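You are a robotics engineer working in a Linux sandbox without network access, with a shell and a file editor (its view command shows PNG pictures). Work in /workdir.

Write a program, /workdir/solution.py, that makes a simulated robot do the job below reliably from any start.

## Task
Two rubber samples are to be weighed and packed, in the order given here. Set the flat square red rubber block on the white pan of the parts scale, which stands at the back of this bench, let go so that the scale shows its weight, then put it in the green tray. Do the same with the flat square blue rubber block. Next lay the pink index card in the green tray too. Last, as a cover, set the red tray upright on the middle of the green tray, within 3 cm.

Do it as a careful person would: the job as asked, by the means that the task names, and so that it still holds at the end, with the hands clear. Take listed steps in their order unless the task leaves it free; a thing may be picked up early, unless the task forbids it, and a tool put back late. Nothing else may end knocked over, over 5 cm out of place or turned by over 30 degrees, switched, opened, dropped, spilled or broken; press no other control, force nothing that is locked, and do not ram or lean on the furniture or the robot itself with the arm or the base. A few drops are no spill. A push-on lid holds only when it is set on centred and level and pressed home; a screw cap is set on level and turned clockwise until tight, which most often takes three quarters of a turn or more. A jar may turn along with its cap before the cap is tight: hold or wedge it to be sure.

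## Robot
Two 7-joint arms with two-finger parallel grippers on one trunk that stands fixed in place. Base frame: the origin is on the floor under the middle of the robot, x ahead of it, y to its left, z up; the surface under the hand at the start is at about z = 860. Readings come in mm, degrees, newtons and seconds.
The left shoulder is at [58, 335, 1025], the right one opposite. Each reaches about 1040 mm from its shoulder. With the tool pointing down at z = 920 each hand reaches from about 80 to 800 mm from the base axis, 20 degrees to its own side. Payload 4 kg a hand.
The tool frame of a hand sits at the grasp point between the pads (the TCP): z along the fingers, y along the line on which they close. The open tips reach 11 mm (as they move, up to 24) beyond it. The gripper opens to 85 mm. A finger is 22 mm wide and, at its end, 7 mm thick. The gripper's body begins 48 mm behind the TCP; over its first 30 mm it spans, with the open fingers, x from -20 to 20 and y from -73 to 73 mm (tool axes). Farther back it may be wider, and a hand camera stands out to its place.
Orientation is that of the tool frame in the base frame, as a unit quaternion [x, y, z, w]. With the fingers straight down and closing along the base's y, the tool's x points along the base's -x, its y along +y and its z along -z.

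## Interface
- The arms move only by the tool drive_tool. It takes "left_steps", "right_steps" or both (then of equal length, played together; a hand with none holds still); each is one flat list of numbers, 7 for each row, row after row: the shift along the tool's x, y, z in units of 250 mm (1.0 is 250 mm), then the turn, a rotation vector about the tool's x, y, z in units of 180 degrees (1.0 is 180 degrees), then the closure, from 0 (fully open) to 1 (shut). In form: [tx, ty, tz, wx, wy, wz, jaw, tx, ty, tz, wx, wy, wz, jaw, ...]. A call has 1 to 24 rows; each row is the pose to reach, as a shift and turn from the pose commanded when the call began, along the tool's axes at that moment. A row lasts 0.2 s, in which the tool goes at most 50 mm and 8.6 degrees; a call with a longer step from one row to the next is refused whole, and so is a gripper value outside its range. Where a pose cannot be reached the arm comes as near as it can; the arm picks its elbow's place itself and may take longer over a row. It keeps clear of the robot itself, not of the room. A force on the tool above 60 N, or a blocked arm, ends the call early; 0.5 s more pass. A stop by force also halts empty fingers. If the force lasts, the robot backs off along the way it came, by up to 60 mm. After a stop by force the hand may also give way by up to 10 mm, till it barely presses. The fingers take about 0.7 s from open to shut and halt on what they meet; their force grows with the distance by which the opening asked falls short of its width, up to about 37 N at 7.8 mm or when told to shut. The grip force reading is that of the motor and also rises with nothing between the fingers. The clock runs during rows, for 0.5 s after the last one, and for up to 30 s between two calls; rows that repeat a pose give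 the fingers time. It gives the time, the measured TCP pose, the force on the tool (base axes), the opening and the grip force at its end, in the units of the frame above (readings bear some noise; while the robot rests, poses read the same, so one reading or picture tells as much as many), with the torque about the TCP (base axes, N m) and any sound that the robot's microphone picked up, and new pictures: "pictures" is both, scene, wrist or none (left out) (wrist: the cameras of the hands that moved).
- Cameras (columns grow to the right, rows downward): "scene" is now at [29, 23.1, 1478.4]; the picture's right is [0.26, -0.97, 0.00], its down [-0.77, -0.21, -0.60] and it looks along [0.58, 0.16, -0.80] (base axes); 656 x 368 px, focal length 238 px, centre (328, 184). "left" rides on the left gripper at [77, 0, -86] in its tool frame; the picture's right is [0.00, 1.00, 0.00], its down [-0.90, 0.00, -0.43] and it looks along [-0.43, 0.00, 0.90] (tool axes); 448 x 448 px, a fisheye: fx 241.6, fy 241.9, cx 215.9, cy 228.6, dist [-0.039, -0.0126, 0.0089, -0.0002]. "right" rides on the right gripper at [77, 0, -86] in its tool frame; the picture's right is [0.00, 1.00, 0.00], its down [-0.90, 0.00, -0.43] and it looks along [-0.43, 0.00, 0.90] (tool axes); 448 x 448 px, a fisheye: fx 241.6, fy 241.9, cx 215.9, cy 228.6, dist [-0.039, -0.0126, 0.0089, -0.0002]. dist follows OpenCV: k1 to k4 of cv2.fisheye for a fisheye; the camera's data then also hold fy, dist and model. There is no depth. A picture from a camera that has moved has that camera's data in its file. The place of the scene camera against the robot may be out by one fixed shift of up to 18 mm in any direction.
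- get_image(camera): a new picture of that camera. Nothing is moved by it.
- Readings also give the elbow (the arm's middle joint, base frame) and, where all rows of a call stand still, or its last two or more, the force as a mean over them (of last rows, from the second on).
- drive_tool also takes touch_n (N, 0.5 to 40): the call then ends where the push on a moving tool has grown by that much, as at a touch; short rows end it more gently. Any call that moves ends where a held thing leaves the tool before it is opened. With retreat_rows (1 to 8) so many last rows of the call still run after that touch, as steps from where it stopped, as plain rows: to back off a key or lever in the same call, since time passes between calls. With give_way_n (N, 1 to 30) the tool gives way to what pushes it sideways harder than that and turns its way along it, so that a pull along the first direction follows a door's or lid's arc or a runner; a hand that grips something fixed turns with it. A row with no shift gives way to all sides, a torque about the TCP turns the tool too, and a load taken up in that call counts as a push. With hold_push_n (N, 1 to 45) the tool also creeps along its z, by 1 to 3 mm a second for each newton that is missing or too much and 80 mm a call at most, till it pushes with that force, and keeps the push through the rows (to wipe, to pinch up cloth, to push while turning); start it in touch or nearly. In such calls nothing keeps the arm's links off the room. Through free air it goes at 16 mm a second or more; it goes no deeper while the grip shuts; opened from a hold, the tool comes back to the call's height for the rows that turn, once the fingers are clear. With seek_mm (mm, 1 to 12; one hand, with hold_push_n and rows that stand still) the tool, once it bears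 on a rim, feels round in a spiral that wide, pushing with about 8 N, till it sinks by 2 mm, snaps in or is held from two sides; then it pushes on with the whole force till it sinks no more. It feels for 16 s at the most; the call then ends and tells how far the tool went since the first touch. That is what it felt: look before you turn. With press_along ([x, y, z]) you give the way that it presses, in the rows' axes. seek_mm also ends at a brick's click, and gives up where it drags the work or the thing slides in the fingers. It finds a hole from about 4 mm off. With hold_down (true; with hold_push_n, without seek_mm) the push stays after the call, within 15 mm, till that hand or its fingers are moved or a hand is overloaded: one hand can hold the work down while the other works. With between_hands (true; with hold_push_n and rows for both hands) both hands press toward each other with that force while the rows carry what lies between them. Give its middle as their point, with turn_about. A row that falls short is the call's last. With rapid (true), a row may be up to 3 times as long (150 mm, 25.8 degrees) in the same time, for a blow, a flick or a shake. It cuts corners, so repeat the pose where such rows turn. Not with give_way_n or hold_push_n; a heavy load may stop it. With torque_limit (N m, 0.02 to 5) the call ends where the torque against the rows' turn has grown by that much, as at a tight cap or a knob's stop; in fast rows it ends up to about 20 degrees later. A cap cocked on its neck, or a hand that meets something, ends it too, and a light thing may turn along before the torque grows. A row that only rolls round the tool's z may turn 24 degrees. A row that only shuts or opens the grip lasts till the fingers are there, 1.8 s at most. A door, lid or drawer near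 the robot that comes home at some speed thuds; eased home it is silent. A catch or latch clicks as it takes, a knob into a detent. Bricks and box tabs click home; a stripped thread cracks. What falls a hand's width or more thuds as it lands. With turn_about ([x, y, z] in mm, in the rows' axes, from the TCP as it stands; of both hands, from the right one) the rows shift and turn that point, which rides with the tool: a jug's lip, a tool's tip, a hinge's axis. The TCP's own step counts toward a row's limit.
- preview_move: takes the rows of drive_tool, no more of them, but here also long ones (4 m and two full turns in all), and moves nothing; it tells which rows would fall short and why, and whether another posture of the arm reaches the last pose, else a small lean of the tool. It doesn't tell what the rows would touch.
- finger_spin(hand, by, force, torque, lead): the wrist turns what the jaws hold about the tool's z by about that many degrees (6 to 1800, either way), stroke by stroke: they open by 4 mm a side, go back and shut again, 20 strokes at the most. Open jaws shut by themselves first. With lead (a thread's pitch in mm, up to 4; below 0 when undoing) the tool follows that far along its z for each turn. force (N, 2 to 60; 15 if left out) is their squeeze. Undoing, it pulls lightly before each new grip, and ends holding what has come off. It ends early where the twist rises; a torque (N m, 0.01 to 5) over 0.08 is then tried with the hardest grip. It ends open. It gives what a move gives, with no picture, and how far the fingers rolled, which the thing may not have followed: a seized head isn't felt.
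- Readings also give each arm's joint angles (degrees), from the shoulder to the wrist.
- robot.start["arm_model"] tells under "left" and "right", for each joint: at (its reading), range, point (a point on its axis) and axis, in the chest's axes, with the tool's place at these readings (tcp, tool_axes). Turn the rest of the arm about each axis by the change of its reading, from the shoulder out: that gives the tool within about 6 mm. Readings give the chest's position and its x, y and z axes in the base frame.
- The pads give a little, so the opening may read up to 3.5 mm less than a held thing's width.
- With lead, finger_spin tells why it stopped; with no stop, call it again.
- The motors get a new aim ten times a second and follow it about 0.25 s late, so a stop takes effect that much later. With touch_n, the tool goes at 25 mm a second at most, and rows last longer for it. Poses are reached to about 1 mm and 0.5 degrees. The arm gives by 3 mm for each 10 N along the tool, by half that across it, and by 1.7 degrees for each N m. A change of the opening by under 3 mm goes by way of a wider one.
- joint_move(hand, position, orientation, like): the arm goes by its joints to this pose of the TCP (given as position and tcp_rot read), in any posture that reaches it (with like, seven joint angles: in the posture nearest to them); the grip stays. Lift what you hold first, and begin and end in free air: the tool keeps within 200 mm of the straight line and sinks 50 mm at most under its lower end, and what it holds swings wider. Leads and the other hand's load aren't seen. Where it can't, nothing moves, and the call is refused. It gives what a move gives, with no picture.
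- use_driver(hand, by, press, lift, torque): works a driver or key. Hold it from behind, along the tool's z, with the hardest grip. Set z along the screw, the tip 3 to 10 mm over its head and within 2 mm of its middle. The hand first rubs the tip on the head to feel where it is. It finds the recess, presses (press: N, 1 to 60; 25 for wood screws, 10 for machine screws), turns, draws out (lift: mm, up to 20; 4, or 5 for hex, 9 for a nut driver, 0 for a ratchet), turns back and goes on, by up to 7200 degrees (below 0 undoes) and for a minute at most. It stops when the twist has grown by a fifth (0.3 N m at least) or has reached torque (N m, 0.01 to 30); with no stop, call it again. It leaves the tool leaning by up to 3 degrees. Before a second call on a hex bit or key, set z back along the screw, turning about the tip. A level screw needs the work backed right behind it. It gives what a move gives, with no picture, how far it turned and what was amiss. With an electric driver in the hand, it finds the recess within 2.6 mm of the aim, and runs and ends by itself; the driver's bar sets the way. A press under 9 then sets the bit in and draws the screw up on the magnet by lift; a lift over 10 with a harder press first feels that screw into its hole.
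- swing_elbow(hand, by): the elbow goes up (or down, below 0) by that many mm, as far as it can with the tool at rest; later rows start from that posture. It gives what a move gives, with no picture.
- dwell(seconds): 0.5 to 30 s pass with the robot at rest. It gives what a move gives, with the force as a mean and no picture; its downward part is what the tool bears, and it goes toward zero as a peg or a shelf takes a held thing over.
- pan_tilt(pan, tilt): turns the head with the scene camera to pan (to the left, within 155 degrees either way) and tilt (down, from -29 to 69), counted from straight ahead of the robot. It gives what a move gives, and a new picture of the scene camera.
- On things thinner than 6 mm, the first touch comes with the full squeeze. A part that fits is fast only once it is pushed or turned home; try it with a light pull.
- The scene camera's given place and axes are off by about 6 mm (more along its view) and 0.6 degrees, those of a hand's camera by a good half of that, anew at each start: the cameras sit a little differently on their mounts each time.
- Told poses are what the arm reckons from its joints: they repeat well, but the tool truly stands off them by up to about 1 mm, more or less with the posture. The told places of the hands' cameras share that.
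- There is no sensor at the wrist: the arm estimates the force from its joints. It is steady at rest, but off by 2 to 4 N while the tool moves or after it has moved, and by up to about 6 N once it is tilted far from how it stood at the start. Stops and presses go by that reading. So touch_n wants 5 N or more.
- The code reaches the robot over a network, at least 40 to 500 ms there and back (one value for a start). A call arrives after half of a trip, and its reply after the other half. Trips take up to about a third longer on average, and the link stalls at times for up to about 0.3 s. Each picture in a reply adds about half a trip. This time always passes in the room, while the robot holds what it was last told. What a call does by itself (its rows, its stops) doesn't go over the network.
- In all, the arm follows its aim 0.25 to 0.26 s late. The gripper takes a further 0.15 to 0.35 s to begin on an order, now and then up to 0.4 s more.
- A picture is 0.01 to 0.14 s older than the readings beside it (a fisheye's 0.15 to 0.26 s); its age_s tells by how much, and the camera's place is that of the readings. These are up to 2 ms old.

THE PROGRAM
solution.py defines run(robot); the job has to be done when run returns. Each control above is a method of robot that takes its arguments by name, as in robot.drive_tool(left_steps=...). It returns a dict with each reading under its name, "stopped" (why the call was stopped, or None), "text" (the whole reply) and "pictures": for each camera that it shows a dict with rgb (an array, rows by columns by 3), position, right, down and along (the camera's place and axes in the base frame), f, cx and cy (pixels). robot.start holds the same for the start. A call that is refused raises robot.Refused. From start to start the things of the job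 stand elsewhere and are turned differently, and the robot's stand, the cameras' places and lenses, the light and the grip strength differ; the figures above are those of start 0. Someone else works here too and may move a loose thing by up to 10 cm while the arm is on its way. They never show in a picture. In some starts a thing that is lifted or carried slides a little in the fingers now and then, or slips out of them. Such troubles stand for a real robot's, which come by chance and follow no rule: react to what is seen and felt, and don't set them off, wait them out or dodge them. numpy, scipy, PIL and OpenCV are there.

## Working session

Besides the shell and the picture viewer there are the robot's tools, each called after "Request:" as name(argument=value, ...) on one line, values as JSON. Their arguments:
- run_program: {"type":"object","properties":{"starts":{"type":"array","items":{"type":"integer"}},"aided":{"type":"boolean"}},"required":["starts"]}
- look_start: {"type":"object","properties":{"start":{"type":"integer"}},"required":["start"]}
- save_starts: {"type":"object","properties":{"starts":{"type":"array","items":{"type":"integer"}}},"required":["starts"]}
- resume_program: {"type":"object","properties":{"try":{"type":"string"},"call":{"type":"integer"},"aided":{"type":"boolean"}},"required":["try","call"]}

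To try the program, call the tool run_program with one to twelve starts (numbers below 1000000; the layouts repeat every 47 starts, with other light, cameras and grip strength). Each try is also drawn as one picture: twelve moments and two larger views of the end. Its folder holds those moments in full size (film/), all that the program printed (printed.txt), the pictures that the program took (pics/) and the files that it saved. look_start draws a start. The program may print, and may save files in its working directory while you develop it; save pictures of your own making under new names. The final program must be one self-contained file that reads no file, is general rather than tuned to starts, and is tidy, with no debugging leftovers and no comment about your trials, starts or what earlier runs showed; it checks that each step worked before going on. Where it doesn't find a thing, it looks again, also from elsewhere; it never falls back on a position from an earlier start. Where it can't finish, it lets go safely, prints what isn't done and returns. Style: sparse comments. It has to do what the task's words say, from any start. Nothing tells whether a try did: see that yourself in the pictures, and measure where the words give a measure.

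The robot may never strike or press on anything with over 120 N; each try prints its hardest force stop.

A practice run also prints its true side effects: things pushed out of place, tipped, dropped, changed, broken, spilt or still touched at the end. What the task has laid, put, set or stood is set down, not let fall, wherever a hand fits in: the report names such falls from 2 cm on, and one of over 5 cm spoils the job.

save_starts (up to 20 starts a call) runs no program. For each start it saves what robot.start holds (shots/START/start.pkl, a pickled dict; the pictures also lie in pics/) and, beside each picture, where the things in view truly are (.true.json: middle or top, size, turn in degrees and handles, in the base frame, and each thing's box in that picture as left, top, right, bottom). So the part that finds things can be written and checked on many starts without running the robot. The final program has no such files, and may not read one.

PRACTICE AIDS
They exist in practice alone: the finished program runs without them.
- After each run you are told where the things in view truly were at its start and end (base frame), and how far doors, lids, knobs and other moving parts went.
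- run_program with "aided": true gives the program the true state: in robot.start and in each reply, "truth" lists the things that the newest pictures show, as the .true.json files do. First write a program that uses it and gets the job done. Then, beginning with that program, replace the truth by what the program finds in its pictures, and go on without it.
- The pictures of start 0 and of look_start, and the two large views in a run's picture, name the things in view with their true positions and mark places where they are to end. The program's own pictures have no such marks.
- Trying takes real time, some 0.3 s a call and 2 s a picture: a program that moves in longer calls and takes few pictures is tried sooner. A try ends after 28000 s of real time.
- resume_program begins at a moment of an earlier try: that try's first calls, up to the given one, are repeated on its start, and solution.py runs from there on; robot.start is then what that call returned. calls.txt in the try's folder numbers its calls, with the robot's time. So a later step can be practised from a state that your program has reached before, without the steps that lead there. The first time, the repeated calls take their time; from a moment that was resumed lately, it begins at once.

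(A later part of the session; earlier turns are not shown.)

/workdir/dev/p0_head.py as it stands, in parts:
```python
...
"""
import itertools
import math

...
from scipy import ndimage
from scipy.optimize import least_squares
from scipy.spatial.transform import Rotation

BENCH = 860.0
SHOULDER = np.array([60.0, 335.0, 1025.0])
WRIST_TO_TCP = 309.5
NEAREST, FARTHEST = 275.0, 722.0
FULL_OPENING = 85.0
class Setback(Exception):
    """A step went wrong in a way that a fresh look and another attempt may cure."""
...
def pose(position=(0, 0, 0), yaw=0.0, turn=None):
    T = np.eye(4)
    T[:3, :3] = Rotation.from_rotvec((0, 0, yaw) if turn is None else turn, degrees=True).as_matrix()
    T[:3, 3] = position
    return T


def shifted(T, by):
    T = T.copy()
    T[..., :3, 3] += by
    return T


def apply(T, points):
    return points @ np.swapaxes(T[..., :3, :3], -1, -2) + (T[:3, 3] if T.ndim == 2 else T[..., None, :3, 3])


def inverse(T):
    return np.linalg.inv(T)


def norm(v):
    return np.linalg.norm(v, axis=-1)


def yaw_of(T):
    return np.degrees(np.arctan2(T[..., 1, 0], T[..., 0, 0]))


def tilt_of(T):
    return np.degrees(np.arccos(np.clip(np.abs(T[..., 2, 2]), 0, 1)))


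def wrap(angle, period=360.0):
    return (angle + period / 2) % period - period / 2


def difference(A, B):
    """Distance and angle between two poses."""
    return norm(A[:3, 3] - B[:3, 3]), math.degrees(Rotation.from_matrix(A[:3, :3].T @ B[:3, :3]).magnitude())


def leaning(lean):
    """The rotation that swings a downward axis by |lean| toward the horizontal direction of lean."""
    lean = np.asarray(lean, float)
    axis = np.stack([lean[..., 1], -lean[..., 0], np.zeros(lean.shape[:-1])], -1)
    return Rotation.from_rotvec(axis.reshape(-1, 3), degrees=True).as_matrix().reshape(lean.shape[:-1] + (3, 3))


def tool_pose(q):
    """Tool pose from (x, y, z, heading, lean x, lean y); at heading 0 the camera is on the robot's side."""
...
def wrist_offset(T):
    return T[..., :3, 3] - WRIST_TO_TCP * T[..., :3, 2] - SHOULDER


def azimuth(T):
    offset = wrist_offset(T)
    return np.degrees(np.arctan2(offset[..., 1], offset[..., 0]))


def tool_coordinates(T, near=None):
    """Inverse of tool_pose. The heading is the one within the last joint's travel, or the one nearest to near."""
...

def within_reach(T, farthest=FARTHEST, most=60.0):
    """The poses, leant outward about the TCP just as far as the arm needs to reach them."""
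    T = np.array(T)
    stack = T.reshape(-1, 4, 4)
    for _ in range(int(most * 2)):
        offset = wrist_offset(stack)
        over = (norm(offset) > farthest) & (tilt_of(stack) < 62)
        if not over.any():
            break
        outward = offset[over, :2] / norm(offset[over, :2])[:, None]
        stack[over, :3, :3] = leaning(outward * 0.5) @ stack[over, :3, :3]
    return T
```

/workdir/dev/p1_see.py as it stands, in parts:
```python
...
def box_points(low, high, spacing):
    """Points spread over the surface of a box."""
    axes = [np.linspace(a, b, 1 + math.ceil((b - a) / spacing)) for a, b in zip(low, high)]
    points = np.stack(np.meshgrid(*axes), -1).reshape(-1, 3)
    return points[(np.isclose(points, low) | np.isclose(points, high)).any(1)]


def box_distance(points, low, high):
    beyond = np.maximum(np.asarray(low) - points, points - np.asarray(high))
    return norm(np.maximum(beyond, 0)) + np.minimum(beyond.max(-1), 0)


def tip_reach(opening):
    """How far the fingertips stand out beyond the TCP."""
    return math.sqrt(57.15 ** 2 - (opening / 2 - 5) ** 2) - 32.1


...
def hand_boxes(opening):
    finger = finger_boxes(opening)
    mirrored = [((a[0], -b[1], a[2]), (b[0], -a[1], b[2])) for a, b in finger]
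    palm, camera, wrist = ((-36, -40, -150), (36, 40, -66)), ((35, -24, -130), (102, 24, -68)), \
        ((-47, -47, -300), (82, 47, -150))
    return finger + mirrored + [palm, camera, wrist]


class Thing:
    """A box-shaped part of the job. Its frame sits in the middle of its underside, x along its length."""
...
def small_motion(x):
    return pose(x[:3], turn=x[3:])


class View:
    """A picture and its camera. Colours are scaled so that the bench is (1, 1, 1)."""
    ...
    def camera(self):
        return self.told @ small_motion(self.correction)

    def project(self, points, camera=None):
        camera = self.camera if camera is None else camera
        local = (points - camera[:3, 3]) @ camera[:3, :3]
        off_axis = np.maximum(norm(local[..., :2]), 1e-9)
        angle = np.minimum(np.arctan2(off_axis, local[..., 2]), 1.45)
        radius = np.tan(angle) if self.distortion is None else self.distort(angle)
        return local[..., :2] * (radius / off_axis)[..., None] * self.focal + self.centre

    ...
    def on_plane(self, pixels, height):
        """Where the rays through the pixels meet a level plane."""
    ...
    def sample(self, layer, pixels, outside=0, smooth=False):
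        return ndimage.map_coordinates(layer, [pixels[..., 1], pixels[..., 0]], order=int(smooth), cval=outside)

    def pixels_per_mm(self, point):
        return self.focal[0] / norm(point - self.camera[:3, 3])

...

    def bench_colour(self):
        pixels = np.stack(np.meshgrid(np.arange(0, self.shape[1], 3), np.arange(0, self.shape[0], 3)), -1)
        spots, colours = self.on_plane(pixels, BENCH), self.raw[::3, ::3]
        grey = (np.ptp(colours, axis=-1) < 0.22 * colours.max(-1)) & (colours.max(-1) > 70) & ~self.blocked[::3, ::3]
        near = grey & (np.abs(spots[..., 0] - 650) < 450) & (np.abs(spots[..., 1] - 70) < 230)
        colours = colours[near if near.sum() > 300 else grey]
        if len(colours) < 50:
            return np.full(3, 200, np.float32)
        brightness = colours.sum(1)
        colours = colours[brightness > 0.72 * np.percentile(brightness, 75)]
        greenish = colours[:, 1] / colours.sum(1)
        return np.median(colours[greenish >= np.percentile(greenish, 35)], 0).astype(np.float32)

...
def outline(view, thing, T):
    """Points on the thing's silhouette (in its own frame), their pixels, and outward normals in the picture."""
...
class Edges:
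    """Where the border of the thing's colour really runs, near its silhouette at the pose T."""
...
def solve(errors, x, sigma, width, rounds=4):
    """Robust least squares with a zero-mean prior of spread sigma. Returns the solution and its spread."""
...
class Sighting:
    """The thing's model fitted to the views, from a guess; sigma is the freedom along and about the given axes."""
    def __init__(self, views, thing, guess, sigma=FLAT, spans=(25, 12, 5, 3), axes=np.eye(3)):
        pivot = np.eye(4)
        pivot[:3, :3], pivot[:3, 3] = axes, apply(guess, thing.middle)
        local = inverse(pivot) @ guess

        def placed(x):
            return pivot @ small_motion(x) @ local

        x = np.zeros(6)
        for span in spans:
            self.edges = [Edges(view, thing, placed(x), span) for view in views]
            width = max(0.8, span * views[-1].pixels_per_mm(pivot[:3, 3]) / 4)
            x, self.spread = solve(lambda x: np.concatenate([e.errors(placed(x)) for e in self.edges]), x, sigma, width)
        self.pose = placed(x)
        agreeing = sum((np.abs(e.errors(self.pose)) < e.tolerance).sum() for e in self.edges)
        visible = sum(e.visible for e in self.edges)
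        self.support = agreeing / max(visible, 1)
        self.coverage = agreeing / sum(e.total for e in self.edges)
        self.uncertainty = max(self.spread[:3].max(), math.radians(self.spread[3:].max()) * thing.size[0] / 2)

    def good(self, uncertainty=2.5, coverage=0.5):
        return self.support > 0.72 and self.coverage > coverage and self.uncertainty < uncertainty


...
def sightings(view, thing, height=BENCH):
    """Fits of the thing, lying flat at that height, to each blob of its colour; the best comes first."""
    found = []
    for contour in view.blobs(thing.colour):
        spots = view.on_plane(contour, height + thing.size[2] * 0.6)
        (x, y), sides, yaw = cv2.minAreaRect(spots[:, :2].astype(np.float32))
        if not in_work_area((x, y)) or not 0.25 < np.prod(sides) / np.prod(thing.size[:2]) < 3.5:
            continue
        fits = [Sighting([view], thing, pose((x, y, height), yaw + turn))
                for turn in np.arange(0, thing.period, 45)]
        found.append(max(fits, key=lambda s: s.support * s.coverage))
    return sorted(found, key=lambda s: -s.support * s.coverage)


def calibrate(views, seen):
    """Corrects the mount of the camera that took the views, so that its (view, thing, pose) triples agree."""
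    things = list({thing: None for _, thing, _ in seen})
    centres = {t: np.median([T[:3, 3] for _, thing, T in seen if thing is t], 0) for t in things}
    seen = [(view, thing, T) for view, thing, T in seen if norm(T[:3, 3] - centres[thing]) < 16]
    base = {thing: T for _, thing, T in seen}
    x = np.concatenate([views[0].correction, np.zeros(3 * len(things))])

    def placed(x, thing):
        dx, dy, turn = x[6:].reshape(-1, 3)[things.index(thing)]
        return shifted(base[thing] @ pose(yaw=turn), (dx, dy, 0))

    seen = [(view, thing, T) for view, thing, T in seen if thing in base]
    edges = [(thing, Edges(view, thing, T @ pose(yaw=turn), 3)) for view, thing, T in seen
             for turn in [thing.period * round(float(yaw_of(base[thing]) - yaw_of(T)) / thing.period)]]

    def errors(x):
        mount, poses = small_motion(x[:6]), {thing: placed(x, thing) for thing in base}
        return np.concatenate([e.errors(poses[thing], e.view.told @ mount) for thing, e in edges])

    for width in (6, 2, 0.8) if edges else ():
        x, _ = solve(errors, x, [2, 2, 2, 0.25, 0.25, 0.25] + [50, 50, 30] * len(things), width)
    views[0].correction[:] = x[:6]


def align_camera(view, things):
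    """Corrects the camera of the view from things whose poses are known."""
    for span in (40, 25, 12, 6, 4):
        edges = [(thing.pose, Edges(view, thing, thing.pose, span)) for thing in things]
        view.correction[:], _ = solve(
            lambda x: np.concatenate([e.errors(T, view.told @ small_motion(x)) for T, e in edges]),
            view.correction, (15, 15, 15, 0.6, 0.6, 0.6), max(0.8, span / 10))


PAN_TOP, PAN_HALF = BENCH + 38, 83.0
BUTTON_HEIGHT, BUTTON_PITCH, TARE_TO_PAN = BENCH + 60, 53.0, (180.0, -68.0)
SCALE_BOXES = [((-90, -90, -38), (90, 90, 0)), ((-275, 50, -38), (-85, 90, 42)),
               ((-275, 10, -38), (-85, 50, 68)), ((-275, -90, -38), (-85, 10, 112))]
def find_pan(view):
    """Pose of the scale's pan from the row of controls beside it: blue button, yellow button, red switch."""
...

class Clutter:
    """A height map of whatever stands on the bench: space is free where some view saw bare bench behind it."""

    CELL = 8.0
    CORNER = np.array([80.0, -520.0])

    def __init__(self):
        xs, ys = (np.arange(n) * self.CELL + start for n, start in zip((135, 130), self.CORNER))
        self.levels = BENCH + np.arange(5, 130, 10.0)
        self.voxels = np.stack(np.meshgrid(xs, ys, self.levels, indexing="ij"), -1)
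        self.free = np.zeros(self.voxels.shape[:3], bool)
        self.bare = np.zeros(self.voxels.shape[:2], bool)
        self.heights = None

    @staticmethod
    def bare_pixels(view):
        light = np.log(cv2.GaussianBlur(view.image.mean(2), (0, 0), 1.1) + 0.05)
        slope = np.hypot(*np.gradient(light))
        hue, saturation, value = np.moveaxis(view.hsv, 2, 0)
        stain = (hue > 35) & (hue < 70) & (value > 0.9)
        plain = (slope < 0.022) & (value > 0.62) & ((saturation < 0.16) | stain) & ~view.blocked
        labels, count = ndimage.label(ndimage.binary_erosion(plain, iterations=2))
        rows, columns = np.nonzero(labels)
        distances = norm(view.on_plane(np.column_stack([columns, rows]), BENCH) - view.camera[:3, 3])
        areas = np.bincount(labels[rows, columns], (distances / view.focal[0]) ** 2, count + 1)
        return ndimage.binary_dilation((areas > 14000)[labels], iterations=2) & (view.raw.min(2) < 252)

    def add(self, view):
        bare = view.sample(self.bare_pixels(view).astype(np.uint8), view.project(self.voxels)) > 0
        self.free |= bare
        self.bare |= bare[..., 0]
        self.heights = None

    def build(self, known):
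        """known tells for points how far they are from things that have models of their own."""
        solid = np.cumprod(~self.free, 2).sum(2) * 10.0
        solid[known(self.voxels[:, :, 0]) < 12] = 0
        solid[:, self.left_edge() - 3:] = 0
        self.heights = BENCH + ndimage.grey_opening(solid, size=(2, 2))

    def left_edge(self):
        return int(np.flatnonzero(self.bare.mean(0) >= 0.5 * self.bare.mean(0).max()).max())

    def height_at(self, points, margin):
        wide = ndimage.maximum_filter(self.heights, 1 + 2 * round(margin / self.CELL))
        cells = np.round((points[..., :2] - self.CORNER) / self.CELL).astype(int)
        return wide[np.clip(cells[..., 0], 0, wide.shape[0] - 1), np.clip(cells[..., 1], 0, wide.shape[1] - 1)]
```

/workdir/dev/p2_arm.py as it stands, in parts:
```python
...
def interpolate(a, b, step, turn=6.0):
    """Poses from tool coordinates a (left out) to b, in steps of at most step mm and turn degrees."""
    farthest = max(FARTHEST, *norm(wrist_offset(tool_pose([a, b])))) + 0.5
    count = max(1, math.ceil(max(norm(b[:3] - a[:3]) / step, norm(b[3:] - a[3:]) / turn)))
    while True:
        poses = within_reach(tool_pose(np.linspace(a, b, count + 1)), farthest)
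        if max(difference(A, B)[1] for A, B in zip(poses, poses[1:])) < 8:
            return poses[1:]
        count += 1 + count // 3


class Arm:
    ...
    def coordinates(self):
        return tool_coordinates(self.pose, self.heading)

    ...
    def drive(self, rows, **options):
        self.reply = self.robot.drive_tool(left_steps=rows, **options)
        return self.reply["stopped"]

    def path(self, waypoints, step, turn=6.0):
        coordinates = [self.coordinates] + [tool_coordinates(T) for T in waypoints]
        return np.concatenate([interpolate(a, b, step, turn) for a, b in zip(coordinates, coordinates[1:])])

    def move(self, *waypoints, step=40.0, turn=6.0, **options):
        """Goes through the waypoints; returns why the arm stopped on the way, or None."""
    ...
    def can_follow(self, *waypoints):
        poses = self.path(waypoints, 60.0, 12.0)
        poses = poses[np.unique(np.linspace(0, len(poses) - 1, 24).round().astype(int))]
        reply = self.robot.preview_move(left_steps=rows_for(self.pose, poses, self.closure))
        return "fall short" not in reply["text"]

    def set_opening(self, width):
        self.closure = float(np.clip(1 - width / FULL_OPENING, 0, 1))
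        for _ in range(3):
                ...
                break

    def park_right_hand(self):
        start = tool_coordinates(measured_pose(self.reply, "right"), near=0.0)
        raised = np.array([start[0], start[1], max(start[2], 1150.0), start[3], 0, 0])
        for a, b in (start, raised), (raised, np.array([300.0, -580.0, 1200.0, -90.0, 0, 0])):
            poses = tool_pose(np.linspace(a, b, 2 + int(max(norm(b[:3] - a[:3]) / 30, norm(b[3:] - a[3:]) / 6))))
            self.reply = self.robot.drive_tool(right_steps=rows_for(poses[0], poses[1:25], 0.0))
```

View /workdir/dev/m.png

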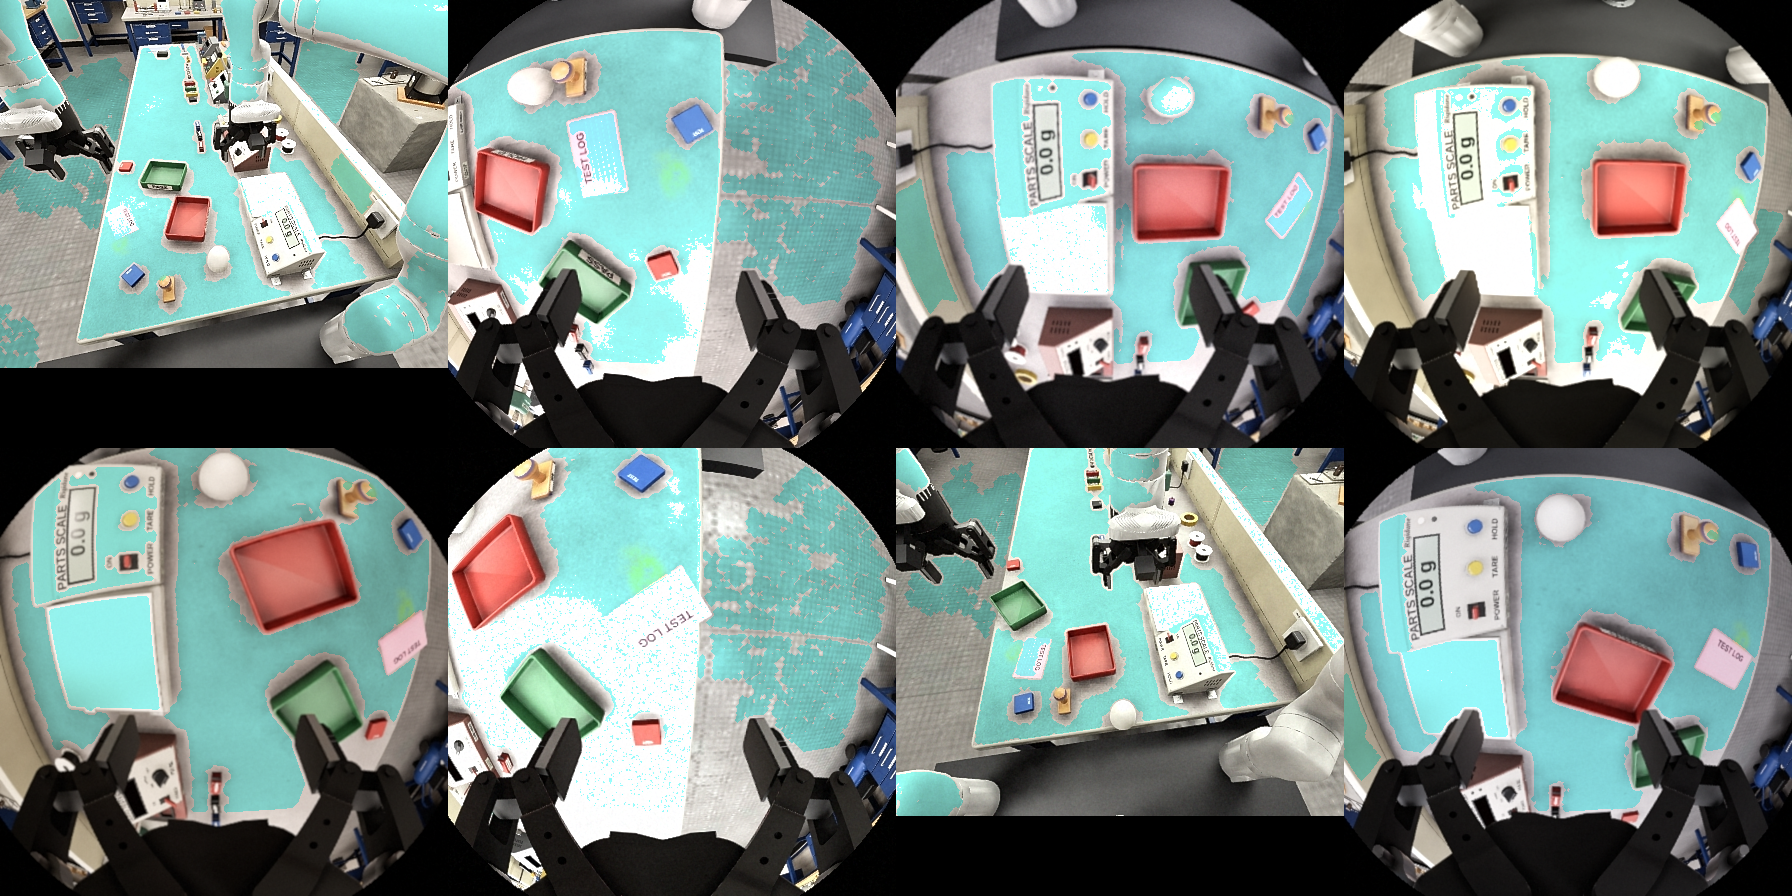

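```bash
cd /workdir; python3 - <<'E'
s=open('dev/p1_see.py').read()
a=s.index('def align_camera'); b=s.index('PAN_TOP, PAN_HALF')
s=s[:a]+s[b:]
a=s.index('def calibrate'); b=s.index('PAN_TOP, PAN_HALF')
s=s[:a]+'''def calibrate(correction, seen):
    """The correction of a camera's mount that makes its (view, thing, pose) sightings agree best."""
    things = list(dict.fromkeys(thing for _, thing, _ in seen))
    centres = {t: np.median([T[:3, 3] for _, thing, T in seen if thing is t], 0) for t in things}
    seen = [(view, thing, T) for view, thing, T in seen if norm(T[:3, 3] - centres[thing]) < 16]
    if len(seen) < 4:
        return correction
    base = {thing: T for _, thing, T in seen}
    edges = [(thing, Edges(view, thing, T @ pose(yaw=turns * thing.period), 3)) for view, thing, T in seen
             for turns in [round(float(yaw_of(base[thing]) - yaw_of(T)) / thing.period)]]

    def errors(x):
        mount = small_motion(x[:6])
        poses = {thing: shifted(T @ pose(yaw=turn), (dx, dy, 0))
                 for (thing, T), (dx, dy, turn) in zip(base.items(), x[6:].reshape(-1, 3))}
        return np.concatenate([e.errors(poses[thing], e.view.told @ mount) for thing, e in edges])

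    x = np.concatenate([correction, np.zeros(3 * len(base))])
    for width in 6, 2, 0.8:
        x, _ = solve(errors, x, [2, 2, 2, 0.25, 0.25, 0.25] + [50, 50, 30] * len(base), width)
    return x[:6]


'''+s[b:]
a=s.index('class Clutter')
s=s[:a]+'''class Clutter:
    """Heights of whatever stands on the bench: space is free where views saw bare bench behind it."""

    CELL = 8.0
    CORNER = np.array([80.0, -520.0])

    def __init__(self):
        xs, self.ys = (np.arange(n) * self.CELL + start for n, start in zip((135, 130), self.CORNER))
        self.voxels = np.stack(np.meshgrid(xs, self.ys, BENCH + np.arange(5, 130, 10.0), indexing="ij"), -1)
        self.votes = np.zeros(self.voxels.shape[:3], int)
        self.brightness = np.zeros((2, len(self.ys)))

    @staticmethod
    def bare_pixels(view):
        slope = np.hypot(*np.gradient(np.log(cv2.GaussianBlur(view.image.mean(2), (0, 0), 1.1) + 0.05)))
        hue, saturation, value = np.moveaxis(view.hsv, 2, 0)
        stain = (hue > 44) & (hue < 70) & (value > 0.9)
        plain = (slope < 0.022) & ((saturation < 0.16) & (value > 0.62) & (value < 1.17) | stain) & ~view.blocked
        labels, count = ndimage.label(ndimage.binary_erosion(plain, iterations=3))
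        rows, columns = np.nonzero(labels)
        distances = norm(view.on_plane(np.column_stack([columns, rows]), BENCH) - view.camera[:3, 3])
        areas = np.bincount(labels[rows, columns], (distances / view.focal[0]) ** 2, count + 1)
        return ndimage.binary_dilation((areas > 7000)[labels], iterations=4) & plain

    def add(self, view):
        pixels = view.project(self.voxels)
        self.votes += view.sample(self.bare_pixels(view).astype(np.uint8), pixels)
        strip = pixels[25:, :, 0]
        seen = view.sample((~view.blocked & (view.hsv[..., 1] < 0.16)).astype(np.uint8), strip)
        self.brightness += [(view.sample(view.hsv[..., 2], strip) * seen).sum(0), seen.sum(0)]

    @property
    def left_edge(self):
        """The y at which the light bench gives way to the darker floor."""
        profile = self.brightness[0] / np.maximum(self.brightness[1], 1)
        drop = (profile[:-3] - profile[3:]) * (self.brightness[1, 3:] > 10) * (self.ys[:-3] > 100)
        return self.ys[drop.argmax()] + 1.5 * self.CELL

    def heights(self, votes, explained):
        """The height map, without the columns that are explained by things with models of their own."""
        solid = np.cumprod(self.votes < votes, 2).sum(2) * 10.0
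        solid[explained(self.voxels[:, :, 0])] = 0
        solid[:, self.ys > self.left_edge - 30] = 0
        return BENCH + ndimage.grey_opening(solid, size=(2, 2))

    def cells(self, points):
        cells = np.round((points[..., :2] - self.CORNER) / self.CELL).astype(int)
        return tuple(np.moveaxis(np.clip(cells, 0, np.array(self.votes.shape[:2]) - 1), -1, 0))


'''
s=s.replace('''        self.uncertainty = max(''','''        self.score = self.support * self.coverage
        self.uncertainty = max(''')
s=s.replace("key=lambda s: s.support * s.coverage","key=lambda s: s.score").replace("key=lambda s: -s.support * s.coverage","key=lambda s: -s.score")
s=s.replace('''    def bench_colour(self):''','''    def hide(self, thing, T):
        """Marks what a held thing covers as blind."""
        covered = np.zeros(self.shape, np.uint8)
        cv2.fillPoly(covered, [outline(self, thing, T)[1].round().astype(np.int32)], 1)
        self.blocked |= ndimage.binary_dilation(covered, iterations=4)
        self.masks = {}

    def bench_colour(self):''')
open('dev/p1_see.py','w').write(s)
E
cat > dev/p3_plan.py <<'E'
# ---------------------------------------------------------------- planning

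UPPER_ARM, FOREARM = 421.0, 314.5
WALL = 3.0


@functools.lru_cache(maxsize=None)
def hand_points(opening):
    """Points on the hand, less the very ends of the fingers, which work right above a surface."""
    points = np.concatenate([box_points(low, high, 12 if high[2] > -30 else 26) for low, high in hand_boxes(opening)])
    points[:, 2] = np.minimum(points[:, 2], tip_reach(opening) - 5)
    return points[points[:, 2] > -230]


def posture_cost(T):
    """How awkward the poses are for the arm; infinite where it cannot take them."""
    offset = wrist_offset(T)
    distance = norm(offset)
    span = np.clip(distance, NEAREST, UPPER_ARM + FOREARM)
    slope = np.arctan2(offset[..., 2], norm(offset[..., :2])) - np.arccos(
        np.clip((span ** 2 + FOREARM ** 2 - UPPER_ARM ** 2) / (2 * span * FOREARM), -1, 1))
    outward = offset[..., :2] / norm(offset[..., :2])[..., None]
    bend = np.degrees(np.arccos(np.clip(
        (T[..., :2, 2] * outward).sum(-1) * np.cos(slope) + T[..., 2, 2] * np.sin(slope), -1, 1)))
    roll = np.abs(tool_coordinates(T)[..., 3] - azimuth(T) - 180)
    cost = (roll / 90) ** 2 + (np.maximum(roll - 115, 0) / 12) ** 2 + (tilt_of(T) / 30) ** 2 \
        + (np.maximum(distance - 705, 0) / 20) ** 2 + (np.maximum(320 - distance, 0) / 25) ** 2 \
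        + (np.maximum(22 - bend, 0) / 6) ** 2
    return np.where((distance < NEAREST) | (distance > FARTHEST + 0.5) | (bend > 113) | (roll > 150), np.inf, cost)


class Grasp:
    """A tool pose in a thing's frame, the width gripped there, the opening to come with, and a cost."""

    def __init__(self, spot, heading, tilt, width, opening, cost, skew=0.0):
        def tool(heading):
            lean = tilt * np.array([-math.cos(math.radians(heading)), -math.sin(math.radians(heading))])
            T = tool_pose([*spot, heading, *lean])
            sine = math.sin(math.radians(tilt))
            forward = lean / max(abs(tilt), 1) * abs(sine) * 9
            return shifted(T, np.array([*forward, 11 * abs(sine)]) - tip_reach(width) * T[:3, 2])

        self.before, self.after = tool(heading + skew), tool(heading)
        self.width, self.opening, self.cost = width, opening, cost


@functools.lru_cache(maxsize=None)
def grasps_for(thing):
    length, width, height = thing.size
    if thing.wall:
        return [Grasp(apply(pose(yaw=side), np.array([along, half - thing.wall / 2, height - 21])), side + flip, tilt,
                      thing.wall, opening, (half > width / 2) + (along / 12) ** 2 + (tilt / 20) ** 2 + (opening < 30))
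                for side, half in zip((0, 90, 180, 270), (width / 2, length / 2) * 2) for flip in (0, 180)
                for tilt in (-12, 0, 12, 24, 34) for along in (-25, 0, 25) for opening in (30, 18)]
    if height < 5:
        return [Grasp((along, 0, 0), heading, tilt, width, FULL_OPENING, (along / 14) ** 2 + (tilt / 5) ** 2)
                for heading in (0, 180) for tilt in (-10, 0, 10, 18) for along in (-40, -25, -12, 0, 12, 25, 40)]
    return [Grasp((0, 0, 3.5), heading, tilt, width, opening, abs(skew) * 1.5 + 2 * (opening < 60), skew)
            for heading in (0, 90, 180, 270) for tilt in (-20, -10, 0, 10, 17, 24, 30, 36, 42, 47, 52, 57, 61)
            for skew, opening in [(0, 66), (0, 54)] + [(s, 70) for s in (-24, -18, -12, -6, 6, 12, 18, 24)]]


class World:
    """What is known about the bench, and the choice of grasps and routes that follows from it."""

    def __init__(self, things):
        self.things = things
        self.pan = None
        self.clutter = Clutter()

    def lying(self):
        return [thing for thing in self.things if thing.pose is not None]

    def distances(self, points, things):
        result = [thing.distance(points) for thing in things]
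        if self.pan is not None:
            local = apply(inverse(self.pan), points)
            result.append(np.min([box_distance(local, *box) for box in SCALE_BOXES], 0))
        return result

    def height_map(self, votes, margin, modelled):
        def explained(points):
            return np.min(self.distances(points, self.lying()) + [np.full(points.shape[:-1], 99)], 0) < 12

        heights = self.clutter.heights(votes, explained)
        if modelled:
            solids = [apply(thing.pose, thing.points) for thing in self.lying()]
            if self.pan is not None:
                solids += [apply(self.pan, box_points(*box, 12)) for box in SCALE_BOXES]
            for points in solids:
                np.maximum.at(heights, self.clutter.cells(points), points[:, 2])
        return ndimage.maximum_filter(heights, 1 + 2 * margin)

    def crowding(self, points, heights, without=None):
        """A cost for each set of points that grows as they near anything, and steeply once they are in it."""
        things = [thing for thing in self.lying() if thing is not without]
        gaps = [d.min(-1) for d in self.distances(points, things)] + [points[..., 2].min(-1) - BENCH + 3]
        cost = sum((np.maximum(7 - gap, 0) / 3) ** 2 + 25 * np.maximum(1 - gap, 0) for gap in gaps)
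        ground = heights[self.clutter.cells(points)]
        buried = (ground + 4 - points[..., 2]) * (ground > BENCH + 15)
        return cost + np.clip(buried.max(-1), 0, 30) / 4 + np.minimum((buried > 0).sum(-1), 60) / 5

    def placements(self, thing, grip, targets, release, heights):
        """Tool poses that bring a thing, held at grip, to the targets, with their costs; the best comes first."""
        poses, costs = np.array([T for T, _ in targets]), np.array([cost for _, cost in targets])
        exact = poses @ inverse(grip)
        lean = np.maximum(norm(wrist_offset(exact)) - FARTHEST, 0) / 5
        costs = costs + (lean / (1.5 if thing.wall else 3)) ** 2
        rough = costs + np.minimum(posture_cost(exact), np.where(lean > 0, 8, np.inf))
        chosen = np.argsort(rough)[:16]
        tools = within_reach(exact[chosen])
        for _ in range(2):
            astray = apply(poses[chosen], thing.middle[None]) - apply(tools @ grip, thing.middle[None])
            astray[:, 0, 2] = poses[chosen, 2, 3] - apply(tools @ grip, thing.points)[..., 2].min(-1)
            tools = within_reach(shifted(tools, astray[:, 0]))
        costs = costs[chosen] + posture_cost(tools) + self.crowding(apply(tools, hand_points(release)), heights, thing)
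        return [(tools[i], costs[i]) for i in np.argsort(costs) if np.isfinite(costs[i])]

    def ranked_grasps(self, thing, targets):
        """Grasps that suit both the thing's place and its targets; the best comes first."""
        grasps = grasps_for(thing)
        tools = thing.pose @ np.array([grasp.before for grasp in grasps])
        costs = posture_cost(tools) + [grasp.cost for grasp in grasps]
        heights = self.height_map(1, 0, modelled=False)
        chosen = [i for i in np.argsort(costs)[:150] if np.isfinite(costs[i])]
        for i in chosen:
            costs[i] += self.crowding(apply(tools[i], hand_points(grasps[i].opening)), heights)
        ranked = []
        for i in sorted(chosen, key=costs.__getitem__)[:40]:
            grasp = grasps[i]
            options = self.placements(thing, inverse(grasp.after), targets, release_opening(grasp.width), heights)
            if options:
                ranked.append((costs[i] + options[0][1], grasp))
        return [grasp for _, grasp in sorted(ranked, key=lambda pair: pair[0])]

    def route(self, start, goal, body, load=None):
        """Waypoints that lift the body's points over everything between two sets of tool coordinates.

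        With a load, the way bends so that the load stays low, over the bench, and not above other things.
        """
        heights = self.height_map(2, 2, modelled=True)
        edge = self.clutter.left_edge
        sideways = np.array([start[1] - goal[1], goal[0] - start[0], 0, 0, 0, 0])
        long_way = load is not None and norm(sideways) > 120
        best = None
        for share, detour in [(0.5, 0)] + list(itertools.product((0.3, 0.5, 0.7), (-200, -130, -60, 60, 130, 200))) * long_way:
            via = start + share * (goal - start) + detour * sideways / max(norm(sideways), 1)
            track = np.concatenate([np.linspace(start, via, 16), np.linspace(via, goal, 16)])
            track[:, 2] = min(start[2], goal[2])
            for _ in range(2):
                poses = within_reach(tool_pose(track))
                points = apply(poses, body)
                track[:, 2] += max(0, (heights[self.clutter.cells(points)] + 16 - points[..., 2]).max())
            steps = norm(np.diff(track[:, :2], axis=0, prepend=track[:1, :2]))
            cost = steps.sum() + 4 * track[0, 2] + 1000 * (norm(wrist_offset(poses)).min() < NEAREST - 10)
            if load is not None:
                below = apply(poses, load)
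                hazard = np.minimum(heights[self.clutter.cells(below)] - BENCH, 80) / 30 + 4 * (below[..., 1] > edge - 30)
                cost += (steps * hazard.mean(-1)).sum() + 20 * np.maximum(tilt_of(poses) - tilt_of(tool_pose(track)), 0).max()
            if best is None or cost < best[0]:
                best = cost, via, track[0, 2]
        _, via, height = best
        corners = np.array([start, via, goal])
        corners[:, 2] = np.maximum(corners[:, 2], height)
        return corners


def release_opening(width):
    return int(min(FULL_OPENING - 2, width + 9 if width > 10 else 26))


E
python3 - <<'E'
s=open('/workdir/dev/p0_head.py').read()
s=s.replace('import itertools\n','import functools\nimport itertools\n').replace('from scipy.optimize import least_squares\n','').replace('275.0, 722.0','275.0, 728.0')
a=s.index('def within_reach')
s=s[:a]+'''def within_reach(T, farthest=FARTHEST):
    """The poses, leant outward about the TCP just as far as the arm needs to reach them."""
    T = np.array(T)
    stack = T.reshape(-1, 4, 4)
    for _ in range(30):
        offset = wrist_offset(stack)
        excess = norm(offset) - farthest
        over = (excess > 0) & (tilt_of(stack) < 64)
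        if not over.any():
            break
        lean = offset[over, :2] * (np.minimum(excess[over] / 5.5 + 0.1, 5) / norm(offset[over, :2]))[:, None]
        stack[over, :3, :3] = leaning(lean) @ stack[over, :3, :3]
    return T


'''
open('/workdir/dev/p0_head.py','w').write(s)
s=open('/workdir/dev/p2_arm.py').read()
s=s.replace('''        coordinates = [self.coordinates] + [tool_coordinates(T) for T in waypoints]
        return np.concatenate([interpolate(a, b, step, turn) for a, b in zip(coordinates, coordinates[1:])])
''','''        """Poses from here through the waypoints, which are poses or tool coordinates."""
        stops = [self.coordinates] + [tool_coordinates(w) if w.ndim == 2 else w for w in waypoints]
        return np.concatenate([interpolate(a, b, step, turn) for a, b in zip(stops, stops[1:])])
''')
s=s.replace('''    farthest = max(FARTHEST, *norm(wrist_offset(tool_pose([a, b])))) + 0.5
''','').replace("np.linspace(a, b, count + 1)), farthest)","np.linspace(a, b, count + 1)), FARTHEST + 3)")
s=s.replace('''    def park_right_hand''','''    def picture(self):
        """The hand camera's picture, taken once the arm has settled."""
        self.drive([0, 0, 0, 0, 0, 0, self.closure], pictures="wrist")
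        pictures = self.reply.get("pictures") or {}
        return pictures["left"] if "left" in pictures else self.robot.get_image(camera="left")["pictures"]["left"]

    def park_right_hand''')
open('/workdir/dev/p2_arm.py','w').write(s)
E
cat > dev/p4_job.py <<'E'
# ---------------------------------------------------------------- the job

# Tool coordinates from which the hand camera sees the whole work area, from all sides.
VANTAGES = np.array([[380, 170, 1090, 70, 0, 0], [400, -110, 1100, 150, 0, 0], [330, 100, 1060, 245, 0, 0],
                     [560, 60, 1080, 215, 15, 0], [780, 130, 1040, 160, 35, 0]], float)
ATTEMPTS = 6
UP = np.array([0.0, 0.0, 1.0])


class Job:
    def __init__(self, robot):
        self.robot = robot
        self.arm = Arm(robot)
        self.red_block = Thing("red block", "red", (44, 44, 16), corner=1)
        self.blue_block = Thing("blue block", "blue", (44, 44, 16), corner=1)
        self.card = Thing("index card", "pink", (127, 76, 2))
        self.green_tray = Thing("green tray", "green", (150, 120, 35), corner=6, wall=WALL)
        self.red_tray = Thing("red tray", "red", (150, 120, 35), corner=6, wall=WALL)
        self.world = World([self.red_block, self.blue_block, self.card, self.green_tray, self.red_tray])
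        self.correction = np.zeros(6)
        self.held = self.grip = self.grip_width = None
        self.packed = {}

    # ---- looking

    def look(self):
        """A view from the hand. If the hand holds something, this also checks and measures the hold."""
        view = View(self.arm.picture(), self.correction, self.arm.pose, self.arm.opening)
        if self.held:
            self.measure_hold(view)
            view.hide(self.held, self.arm.pose @ self.grip)
        self.world.clutter.add(view)
        return view

    def measure_hold(self, view):
        tool, thing = self.arm.pose, self.held
        if self.arm.opening < self.grip_width - 5:
            self.lose()
        fits = []
        for sigma, spans in ((4, 1.5, 3, 2, 3, 2), (8, 4, 2)), ((15, 3, 12, 10, 20, 10), (25, 15, 8, 4, 2)):
            fits.append(Sighting([view], thing, tool @ self.grip, sigma, spans, tool[:3, :3]))
            if fits[-1].support > 0.8:
                break
        best = max(fits, key=lambda fit: fit.support)
        if best.support > 0.5:
            self.grip = inverse(tool) @ best.pose
        elif thing.wall:
            self.lose()

    def lose(self):
        thing, self.held = self.held, None
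        thing.pose = pose((*(self.arm.pose @ self.grip)[:2, 3], BENCH))
        self.lost = thing
        raise Setback(f"the {thing.name} slipped out of the fingers")

    def survey(self):
        """Looks over the bench from several sides, which also calibrates the hand camera."""
        self.arm.park_right_hand()
        self.arm.set_opening(FULL_OPENING)
        views = []
        for vantage in VANTAGES:
            self.arm.move(vantage)
            views.append(View(self.arm.picture(), self.correction, self.arm.pose, self.arm.opening))
        for _ in range(2):
            seen = [(fit.score * min(view.pixels_per_mm(fit.pose[:3, 3]), 0.7), view, thing, fit.pose)
                    for view in views for thing in self.world.things
                    for fit in sightings(view, thing)[:1] if fit.good(coverage=0.6)]
            self.correction[:] = calibrate(self.correction, [item[1:] for item in seen])
        for _, _, thing, T in sorted(seen, key=lambda item: item[0]):
            thing.pose = T
        for view in views:
            self.world.clutter.add(view)
        pans = [(view.pixels_per_mm(T[:3, 3]), T) for view in views for T in [find_pan(view)] if T is not None]
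        if pans:
            self.world.pan = max(pans, key=lambda item: item[0])[1]

    def track(self, view, thing, coverage=0.35):
        """Updates a thing's pose from a view; tells whether it was seen."""
        fit = Sighting([view], thing, thing.pose, spans=(12, 6, 3, 2))
        if not fit.good(coverage=coverage):
            fit = next((f for f in sightings(view, thing, thing.pose[2, 3]) if f.good()), None)
        if fit is None:
            return False
        thing.pose = fit.pose
        if thing is self.green_tray:
            for content, place in self.packed.items():
                content.pose = thing.pose @ place
        return True

    def find(self, thing):
        """Searches for a thing, first where it was last, then all over the bench."""
        vantages = list(VANTAGES)
        if thing.pose is not None:
            vantages.sort(key=lambda v: norm(v[:2] - thing.pose[:2, 3]))
            vantages.insert(0, self.above(thing.pose[:3, 3], 170))
        for vantage in vantages:
            self.travel(vantage)
            view = self.look()
            fits = [f for f in sightings(view, thing) if f.good(coverage=0.6)]
            if fits:
                thing.pose = fits[0].pose
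                return
        raise Setback(f"the {thing.name} is not to be seen")

    def above(self, point, height, roll=0.0):
        outward = point[:2] - SHOULDER[:2]
        heading = math.degrees(math.atan2(outward[1], outward[0])) + 180 + roll
        return tool_coordinates(within_reach(tool_pose([*point[:2], point[2] + height, heading, 0, 0])))

    # ---- moving

    def go(self, *waypoints, **options):
        stopped = self.arm.move(*waypoints, **options)
        if self.held and (stopped and "left the tool" in stopped or self.arm.opening < self.grip_width - 5):
            self.lose()
        return stopped

    def travel(self, goal):
        goal = tool_coordinates(within_reach(goal)) if goal.ndim == 2 else goal
        body, load = hand_points(int(self.arm.opening)), None
        if self.held:
            load = apply(self.grip, self.held.points)
            body = np.concatenate([body, load])
        corners = self.world.route(self.arm.coordinates, goal, body, load)
        stopped = self.go(*corners, goal, step=22 if self.held else 40, turn=4.5 if self.held else 6.5)
        if stopped:
            raise Setback(f"the arm was stopped on its way: {stopped}")

    def lower(self, target, beyond=0.0):
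        """Goes to the target and beyond mm on downward, till it touches; returns how far above the target it ends."""
        near = shifted(target, 8 * UP)
        if self.arm.pose[2, 3] < near[2, 3] + 2 or not self.go(near, step=5, turn=2, touch_n=9):
            self.go(shifted(target, -beyond * UP), step=2, turn=2, touch_n=5.5)
        return self.arm.pose[2, 3] - target[2, 3]

    def rise(self, by):
        self.go(within_reach(shifted(self.arm.pose, by * UP)), step=12 if self.held else 20, turn=3)

    # ---- picking up and setting down

    def choose_grasp(self, thing, targets):
        for grasp in self.world.ranked_grasps(thing, targets)[:6]:
            tool = thing.pose @ grasp.before
            if self.arm.can_follow(within_reach(shifted(tool, 80 * UP)), tool):
                return grasp
        raise Setback(f"no grasp on the {thing.name} is in reach")

    def pick(self, thing, targets):
        grasp = None
        for _ in range(5):
            if thing.pose is None:
                self.find(thing)
            if grasp is None:
                grasp = self.choose_grasp(thing, targets())
                self.arm.set_opening(grasp.opening)
            clear = thing.size[2] - (grasp.before[2, 3] - tip_reach(grasp.width)) * 0 - (thing.size[2] - 21 if thing.wall else 0)
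            expected = thing.pose
            self.travel(shifted(thing.pose @ grasp.before, (clear + 75) * UP))
            if not self.track(self.look(), thing):
                self.find(thing)
            elif self.near(thing, expected, 10):
                expected = thing.pose
                self.go(within_reach(shifted(thing.pose @ grasp.before, (clear + 10) * UP)), step=15, turn=3)
                if self.track(self.look(), thing, 0.25) and self.near(thing, expected, 4):
                    return self.grasp(thing, grasp)
                self.rise(50)
            grasp = None
        raise Setback(f"the {thing.name} does not stay in view")

    @staticmethod
    def near(thing, expected, distance):
        moved, turned = difference(thing.pose, expected)
        return moved < distance and turned < distance

    def grasp(self, thing, grasp):
        target = thing.pose @ grasp.before
        thin = thing.size[2] < 5
        self.go(within_reach(shifted(target, (self.arm.pose[2, 3] - target[2, 3]) * UP)), step=5, turn=2)
        if self.lower(target, beyond=7 if thin else 0) > 4:
            self.rise(50)
            raise Setback(f"the fingers met something beside the {thing.name}")
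        self.arm.set_opening(grasp.width - 10 if thin else 0)
        if not -4 < self.arm.opening - grasp.width < (18 if grasp.opening == 70 else 4):
            self.arm.set_opening(grasp.opening)
            self.rise(50)
            raise Setback(f"the fingers did not close on the {thing.name}")
        tool = self.arm.pose
        self.held, self.grip_width = thing, self.arm.opening
        self.grip = inverse(tool) @ thing.pose @ grasp.before @ inverse(grasp.after)
        thing.pose = None
        self.packed.pop(thing, None)
        self.rise(30)
        self.look()

    def choose_placement(self, targets):
        options = self.world.placements(self.held, self.grip, targets, release_opening(self.grip_width),
                                        self.world.height_map(1, 0, modelled=False))
        for tool, _ in options[:5]:
            if self.arm.can_follow(within_reach(shifted(tool, 70 * UP)), tool):
                return tool
        raise Setback(f"there is no way to set the {self.held.name} down there")

    def place(self, targets, base=None):
        """Sets the held thing down on one of the targets; base is the loose thing that they belong to."""
        thing = self.held
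        for _ in range(5):
            tool = self.choose_placement(targets())
            hover = shifted(tool, (60 if base and not thing.wall else 30) * UP)
            if thing.wall:
                inward = (tool @ self.grip)[:3, 3] - tool[:3, 3]
                aside = 45 * np.sign(inward @ tool[:3, 1]) * tool[:3, 1] - 30 * tool[:3, 0]
                hover = shifted(hover, aside * (1, 1, 0))
            self.travel(hover)
            view = self.look()
            if base:
                expected = base.pose
                if not self.track(view, base, 0.2):
                    self.find(base)
                    continue
                if not self.near(base, expected, 8):
                    continue
            previous, tool = tool, self.choose_placement(targets())
            if difference(previous, tool)[0] > 25:
                continue
            self.go(within_reach(shifted(tool, (hover[2, 3] - previous[2, 3]) * UP)), step=12, turn=3)
            if self.lower(tool, beyond=10) > 7:
                self.rise(45)
                continue
            return self.release()
        raise Setback(f"the {thing.name} could not be set down")

    def release(self):
        thing, self.held = self.held, None
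        thing.pose = self.arm.pose @ self.grip
        self.arm.set_opening(release_opening(self.grip_width))
        self.go(within_reach(shifted(self.arm.pose, 35 * UP)), step=8, turn=2)
        self.rise(60)

    # ---- where things go

    def on_pan(self):
        spots = [(0, 0), (-12, 18), (0, 25), (15, 20)]
        return [(self.world.pan @ pose((*spot, 0), yaw), norm(spot) / 10) for spot in spots for yaw in range(0, 360, 10)]

    def in_tray(self, block):
        tray, targets = self.green_tray, []
        others = [other for other in self.packed if other is not block]
        for x, y, yaw in itertools.product((-40, -33, -27, 27, 33, 40), (-12, 0, 12), range(0, 360, 15)):
            T = tray.pose @ pose((x, y, WALL), yaw)
            rim = apply(T, block.points[block.points[:, 2] > 15])
            gap = min(other.distance(rim).min() for other in [tray] + others)
            side_room = abs(x) - 22 * (abs(math.cos(math.radians(yaw))) + abs(math.sin(math.radians(yaw))))
            targets.append((T, (max(0, 10 - gap) / 2) ** 2 + (max(0, 8 - side_room) / 4) ** 2 + abs(y) / 10
                            + abs(abs(x) - 33) / 12 + abs(wrap(yaw, 90)) / 40))
        return targets

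    def on_blocks(self):
        height = WALL + self.red_block.size[2]
        return [(self.green_tray.pose @ pose((0, 0, height), yaw), 0) for yaw in (0, 180)]

    def on_green_tray(self):
        return [(self.green_tray.pose @ pose((0, 0, self.green_tray.size[2]), yaw), 0) for yaw in (0, 180)]

    # ---- checks after each step

    def settle(self, thing, height):
        """Looks at a thing that has been let go and tells whether it lies level at that height."""
        thing.pose = pose((*thing.pose[:2, 3], height), yaw_of(thing.pose))
        self.view = self.look()
        return self.track(self.view, thing)

    def weighed(self, block):
        self.robot.dwell(seconds=2.5)
        return self.settle(block, PAN_TOP) and \
            np.abs(apply(inverse(self.world.pan) @ block.pose, block.vertices)[:, :2]).max() < PAN_HALF - 5

    def lies_in_tray(self, thing):
        tray = self.green_tray
        if not self.settle(thing, BENCH + WALL + (self.red_block.size[2] if thing is self.card else 0)):
            return False
        self.track(self.view, tray)
        place = inverse(tray.pose) @ thing.pose
        if (np.abs(apply(place, thing.vertices)[:, :2]) > tray.high[:2]).any():
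            return False
        self.packed[thing] = place
        return True

    def covers(self, tray):
        return self.settle(tray, BENCH + self.green_tray.size[2]) and \
            norm(tray.pose[:2, 3] - self.green_tray.pose[:2, 3]) < 12

    def transfer(self, thing, targets, base, check):
        for _ in range(ATTEMPTS):
            try:
                if base and base.pose is None:
                    self.find(base)
                if not self.held:
                    self.pick(thing, targets)
                self.place(targets, base)
                if check(thing):
                    return True
                print(f"The {thing.name} does not lie as it should; trying again.")
            except Setback as setback:
                print(f"Setback: {setback}.")
        return False

    def run(self):
        self.survey()
        steps = []
        for block in self.red_block, self.blue_block:
            steps += [(f"weigh the {block.name}", block, self.on_pan, None, self.weighed),
                      (f"put the {block.name} in the green tray", block, functools.partial(self.in_tray, block),
                       self.green_tray, self.lies_in_tray)]
        steps += [("lay the index card in the green tray", self.card, self.on_blocks, self.green_tray, self.lies_in_tray),
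                  ("set the red tray on the green tray", self.red_tray, self.on_green_tray, self.green_tray, self.covers)]
        while steps and self.transfer(*steps[0][1:]):
            print("Done:", steps.pop(0)[0])
        if steps:
            print("Not done:", "; ".join(step[0] for step in steps))
        self.rise(60)


def run(robot):
    Job(robot).run()
E
cat > dev/debug.py <<'E'


# ======== development logging
import pickle as _pk, time as _tm
_LOG = []; _J = [None]
def _f(T): return '(%.1f,%.1f,%.1f y%.1f t%.1f)' % (*T[:3,3], yaw_of(T), tilt_of(T))
def _say(*a): print('%6.1f #%d' % (_J[0].arm.reply['time'], _N[0]), *a)
_N = [0]; _TRUTH = [None]
class _R:
    def __init__(s, r): s.r = r; s.start = r.start; s.Refused = r.Refused
    def __getattr__(s, n):
        def call(**k):
            out = getattr(s.r, n)(**k); _N[0] += 1
            if out.get('truth') and out.get('pictures'): _TRUTH[0] = out['truth']
            if n == 'preview_move' and 'fall short' in out['text']: _say('preview', out['text'][:200])
            if n == 'drive_tool':
                extra = [l for l in out['text'].split('\n') if any(w in l for w in ('sound', 'heard', 'thud', 'short'))]
                if out['stopped'] or extra: _say('   stop', str(out['stopped'])[:110], out['left_position'], out['left_contact_force'], out['left_opening'], extra)
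            return out
        return call
def _true(thing, T):
    name = {'red block':'rubber sample','blue block':'rubber sample','green tray':'green parts tray','red tray':'red parts tray'}.get(thing.name, thing.name)
    c = [t for t in _TRUTH[0] or [] if t['name'] == name]
    if not c: return ''
    m = apply(T, thing.middle); t = min(c, key=lambda t: norm(np.array(t['centre']) - m))
    return 'err %s yaw %.1f truetilt %s' % ((m - t['centre']).round(1), wrap(yaw_of(T) - t['yaw'], thing.period), t['tilt'])
def _wrap(cls, name, after):
    f = getattr(cls, name)
    def g(self, *a, **k):
        t0 = _tm.process_time(); r = f(self, *a, **k); after(self, r, _tm.process_time() - t0, *a, **k); return r
    setattr(cls, name, g)
_pic = Arm.picture
def _picture(self):
    p = _pic(self); j = _J[0]
    _LOG.append(dict(n=_N[0], picture=p, tool=self.pose, opening=self.opening, correction=j.correction, truth=_TRUTH[0], held=j.held and j.held.name, grip=j.grip, poses={t.name: t.pose for t in j.world.things}, pan=j.world.pan))
    return p
Arm.picture = _picture
_wrap(Job, 'survey', lambda s, r, dt: (_say('survey cpu %.1f' % dt, s.correction.round(2), 'pan', s.world.pan is not None and _f(s.world.pan), 'edge', s.world.clutter.left_edge), [_say('  ', t.name, t.pose is not None and _f(t.pose)) for t in s.world.things]))
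_wrap(Job, 'track', lambda s, r, dt, v, t, *a, **k: _say('track', t.name, r, _f(t.pose), _true(t, t.pose)))
_wrap(Job, 'find', lambda s, r, dt, t, *a, **k: _say('FOUND', t.name, _f(t.pose), _true(t, t.pose)))
_wrap(Job, 'measure_hold', lambda s, r, dt, v: _say('hold', s.held.name, _f(s.arm.pose @ s.grip), _true(s.held, s.arm.pose @ s.grip), 'open', s.arm.opening))
_wrap(Job, 'choose_grasp', lambda s, g, dt, t, *a: _say('grasp', t.name, _f(t.pose @ g.before), 'open', g.opening, 'cost %.1f cpu %.1f' % (g.cost, dt)))
_wrap(Job, 'choose_placement', lambda s, T, dt, *a: _say('placement', _f(T), 'thing', _f(T @ s.grip), 'cpu %.1f' % dt))
_wrap(Job, 'lower', lambda s, r, dt, *a, **k: _say('lower ends %.1f' % r, s.arm.reply['left_contact_force'], s.arm.reply['left_joint angles']))
_wrap(World, 'route', lambda s, r, dt, a, b, body, load=None: load is not None and _say('route', a[:3].round(), r[1, :3].round(), b[:3].round(), 'cpu %.1f' % dt))
def run(robot):
    _J[0] = job = Job(_R(robot))
    try: job.run()
    finally: _pk.dump(_LOG, open('log.pkl', 'wb'))
E
cat > build.sh <<'E'
#!/bin/sh
cd /workdir
cat dev/p[0-9]_*.py > solution.py
[ "$1" = dev ] && cat dev/debug.py >> solution.py
python3 -m py_compile solution.py
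E
chmod +x build.sh; ./build.sh dev
```

```text
(no output)
```

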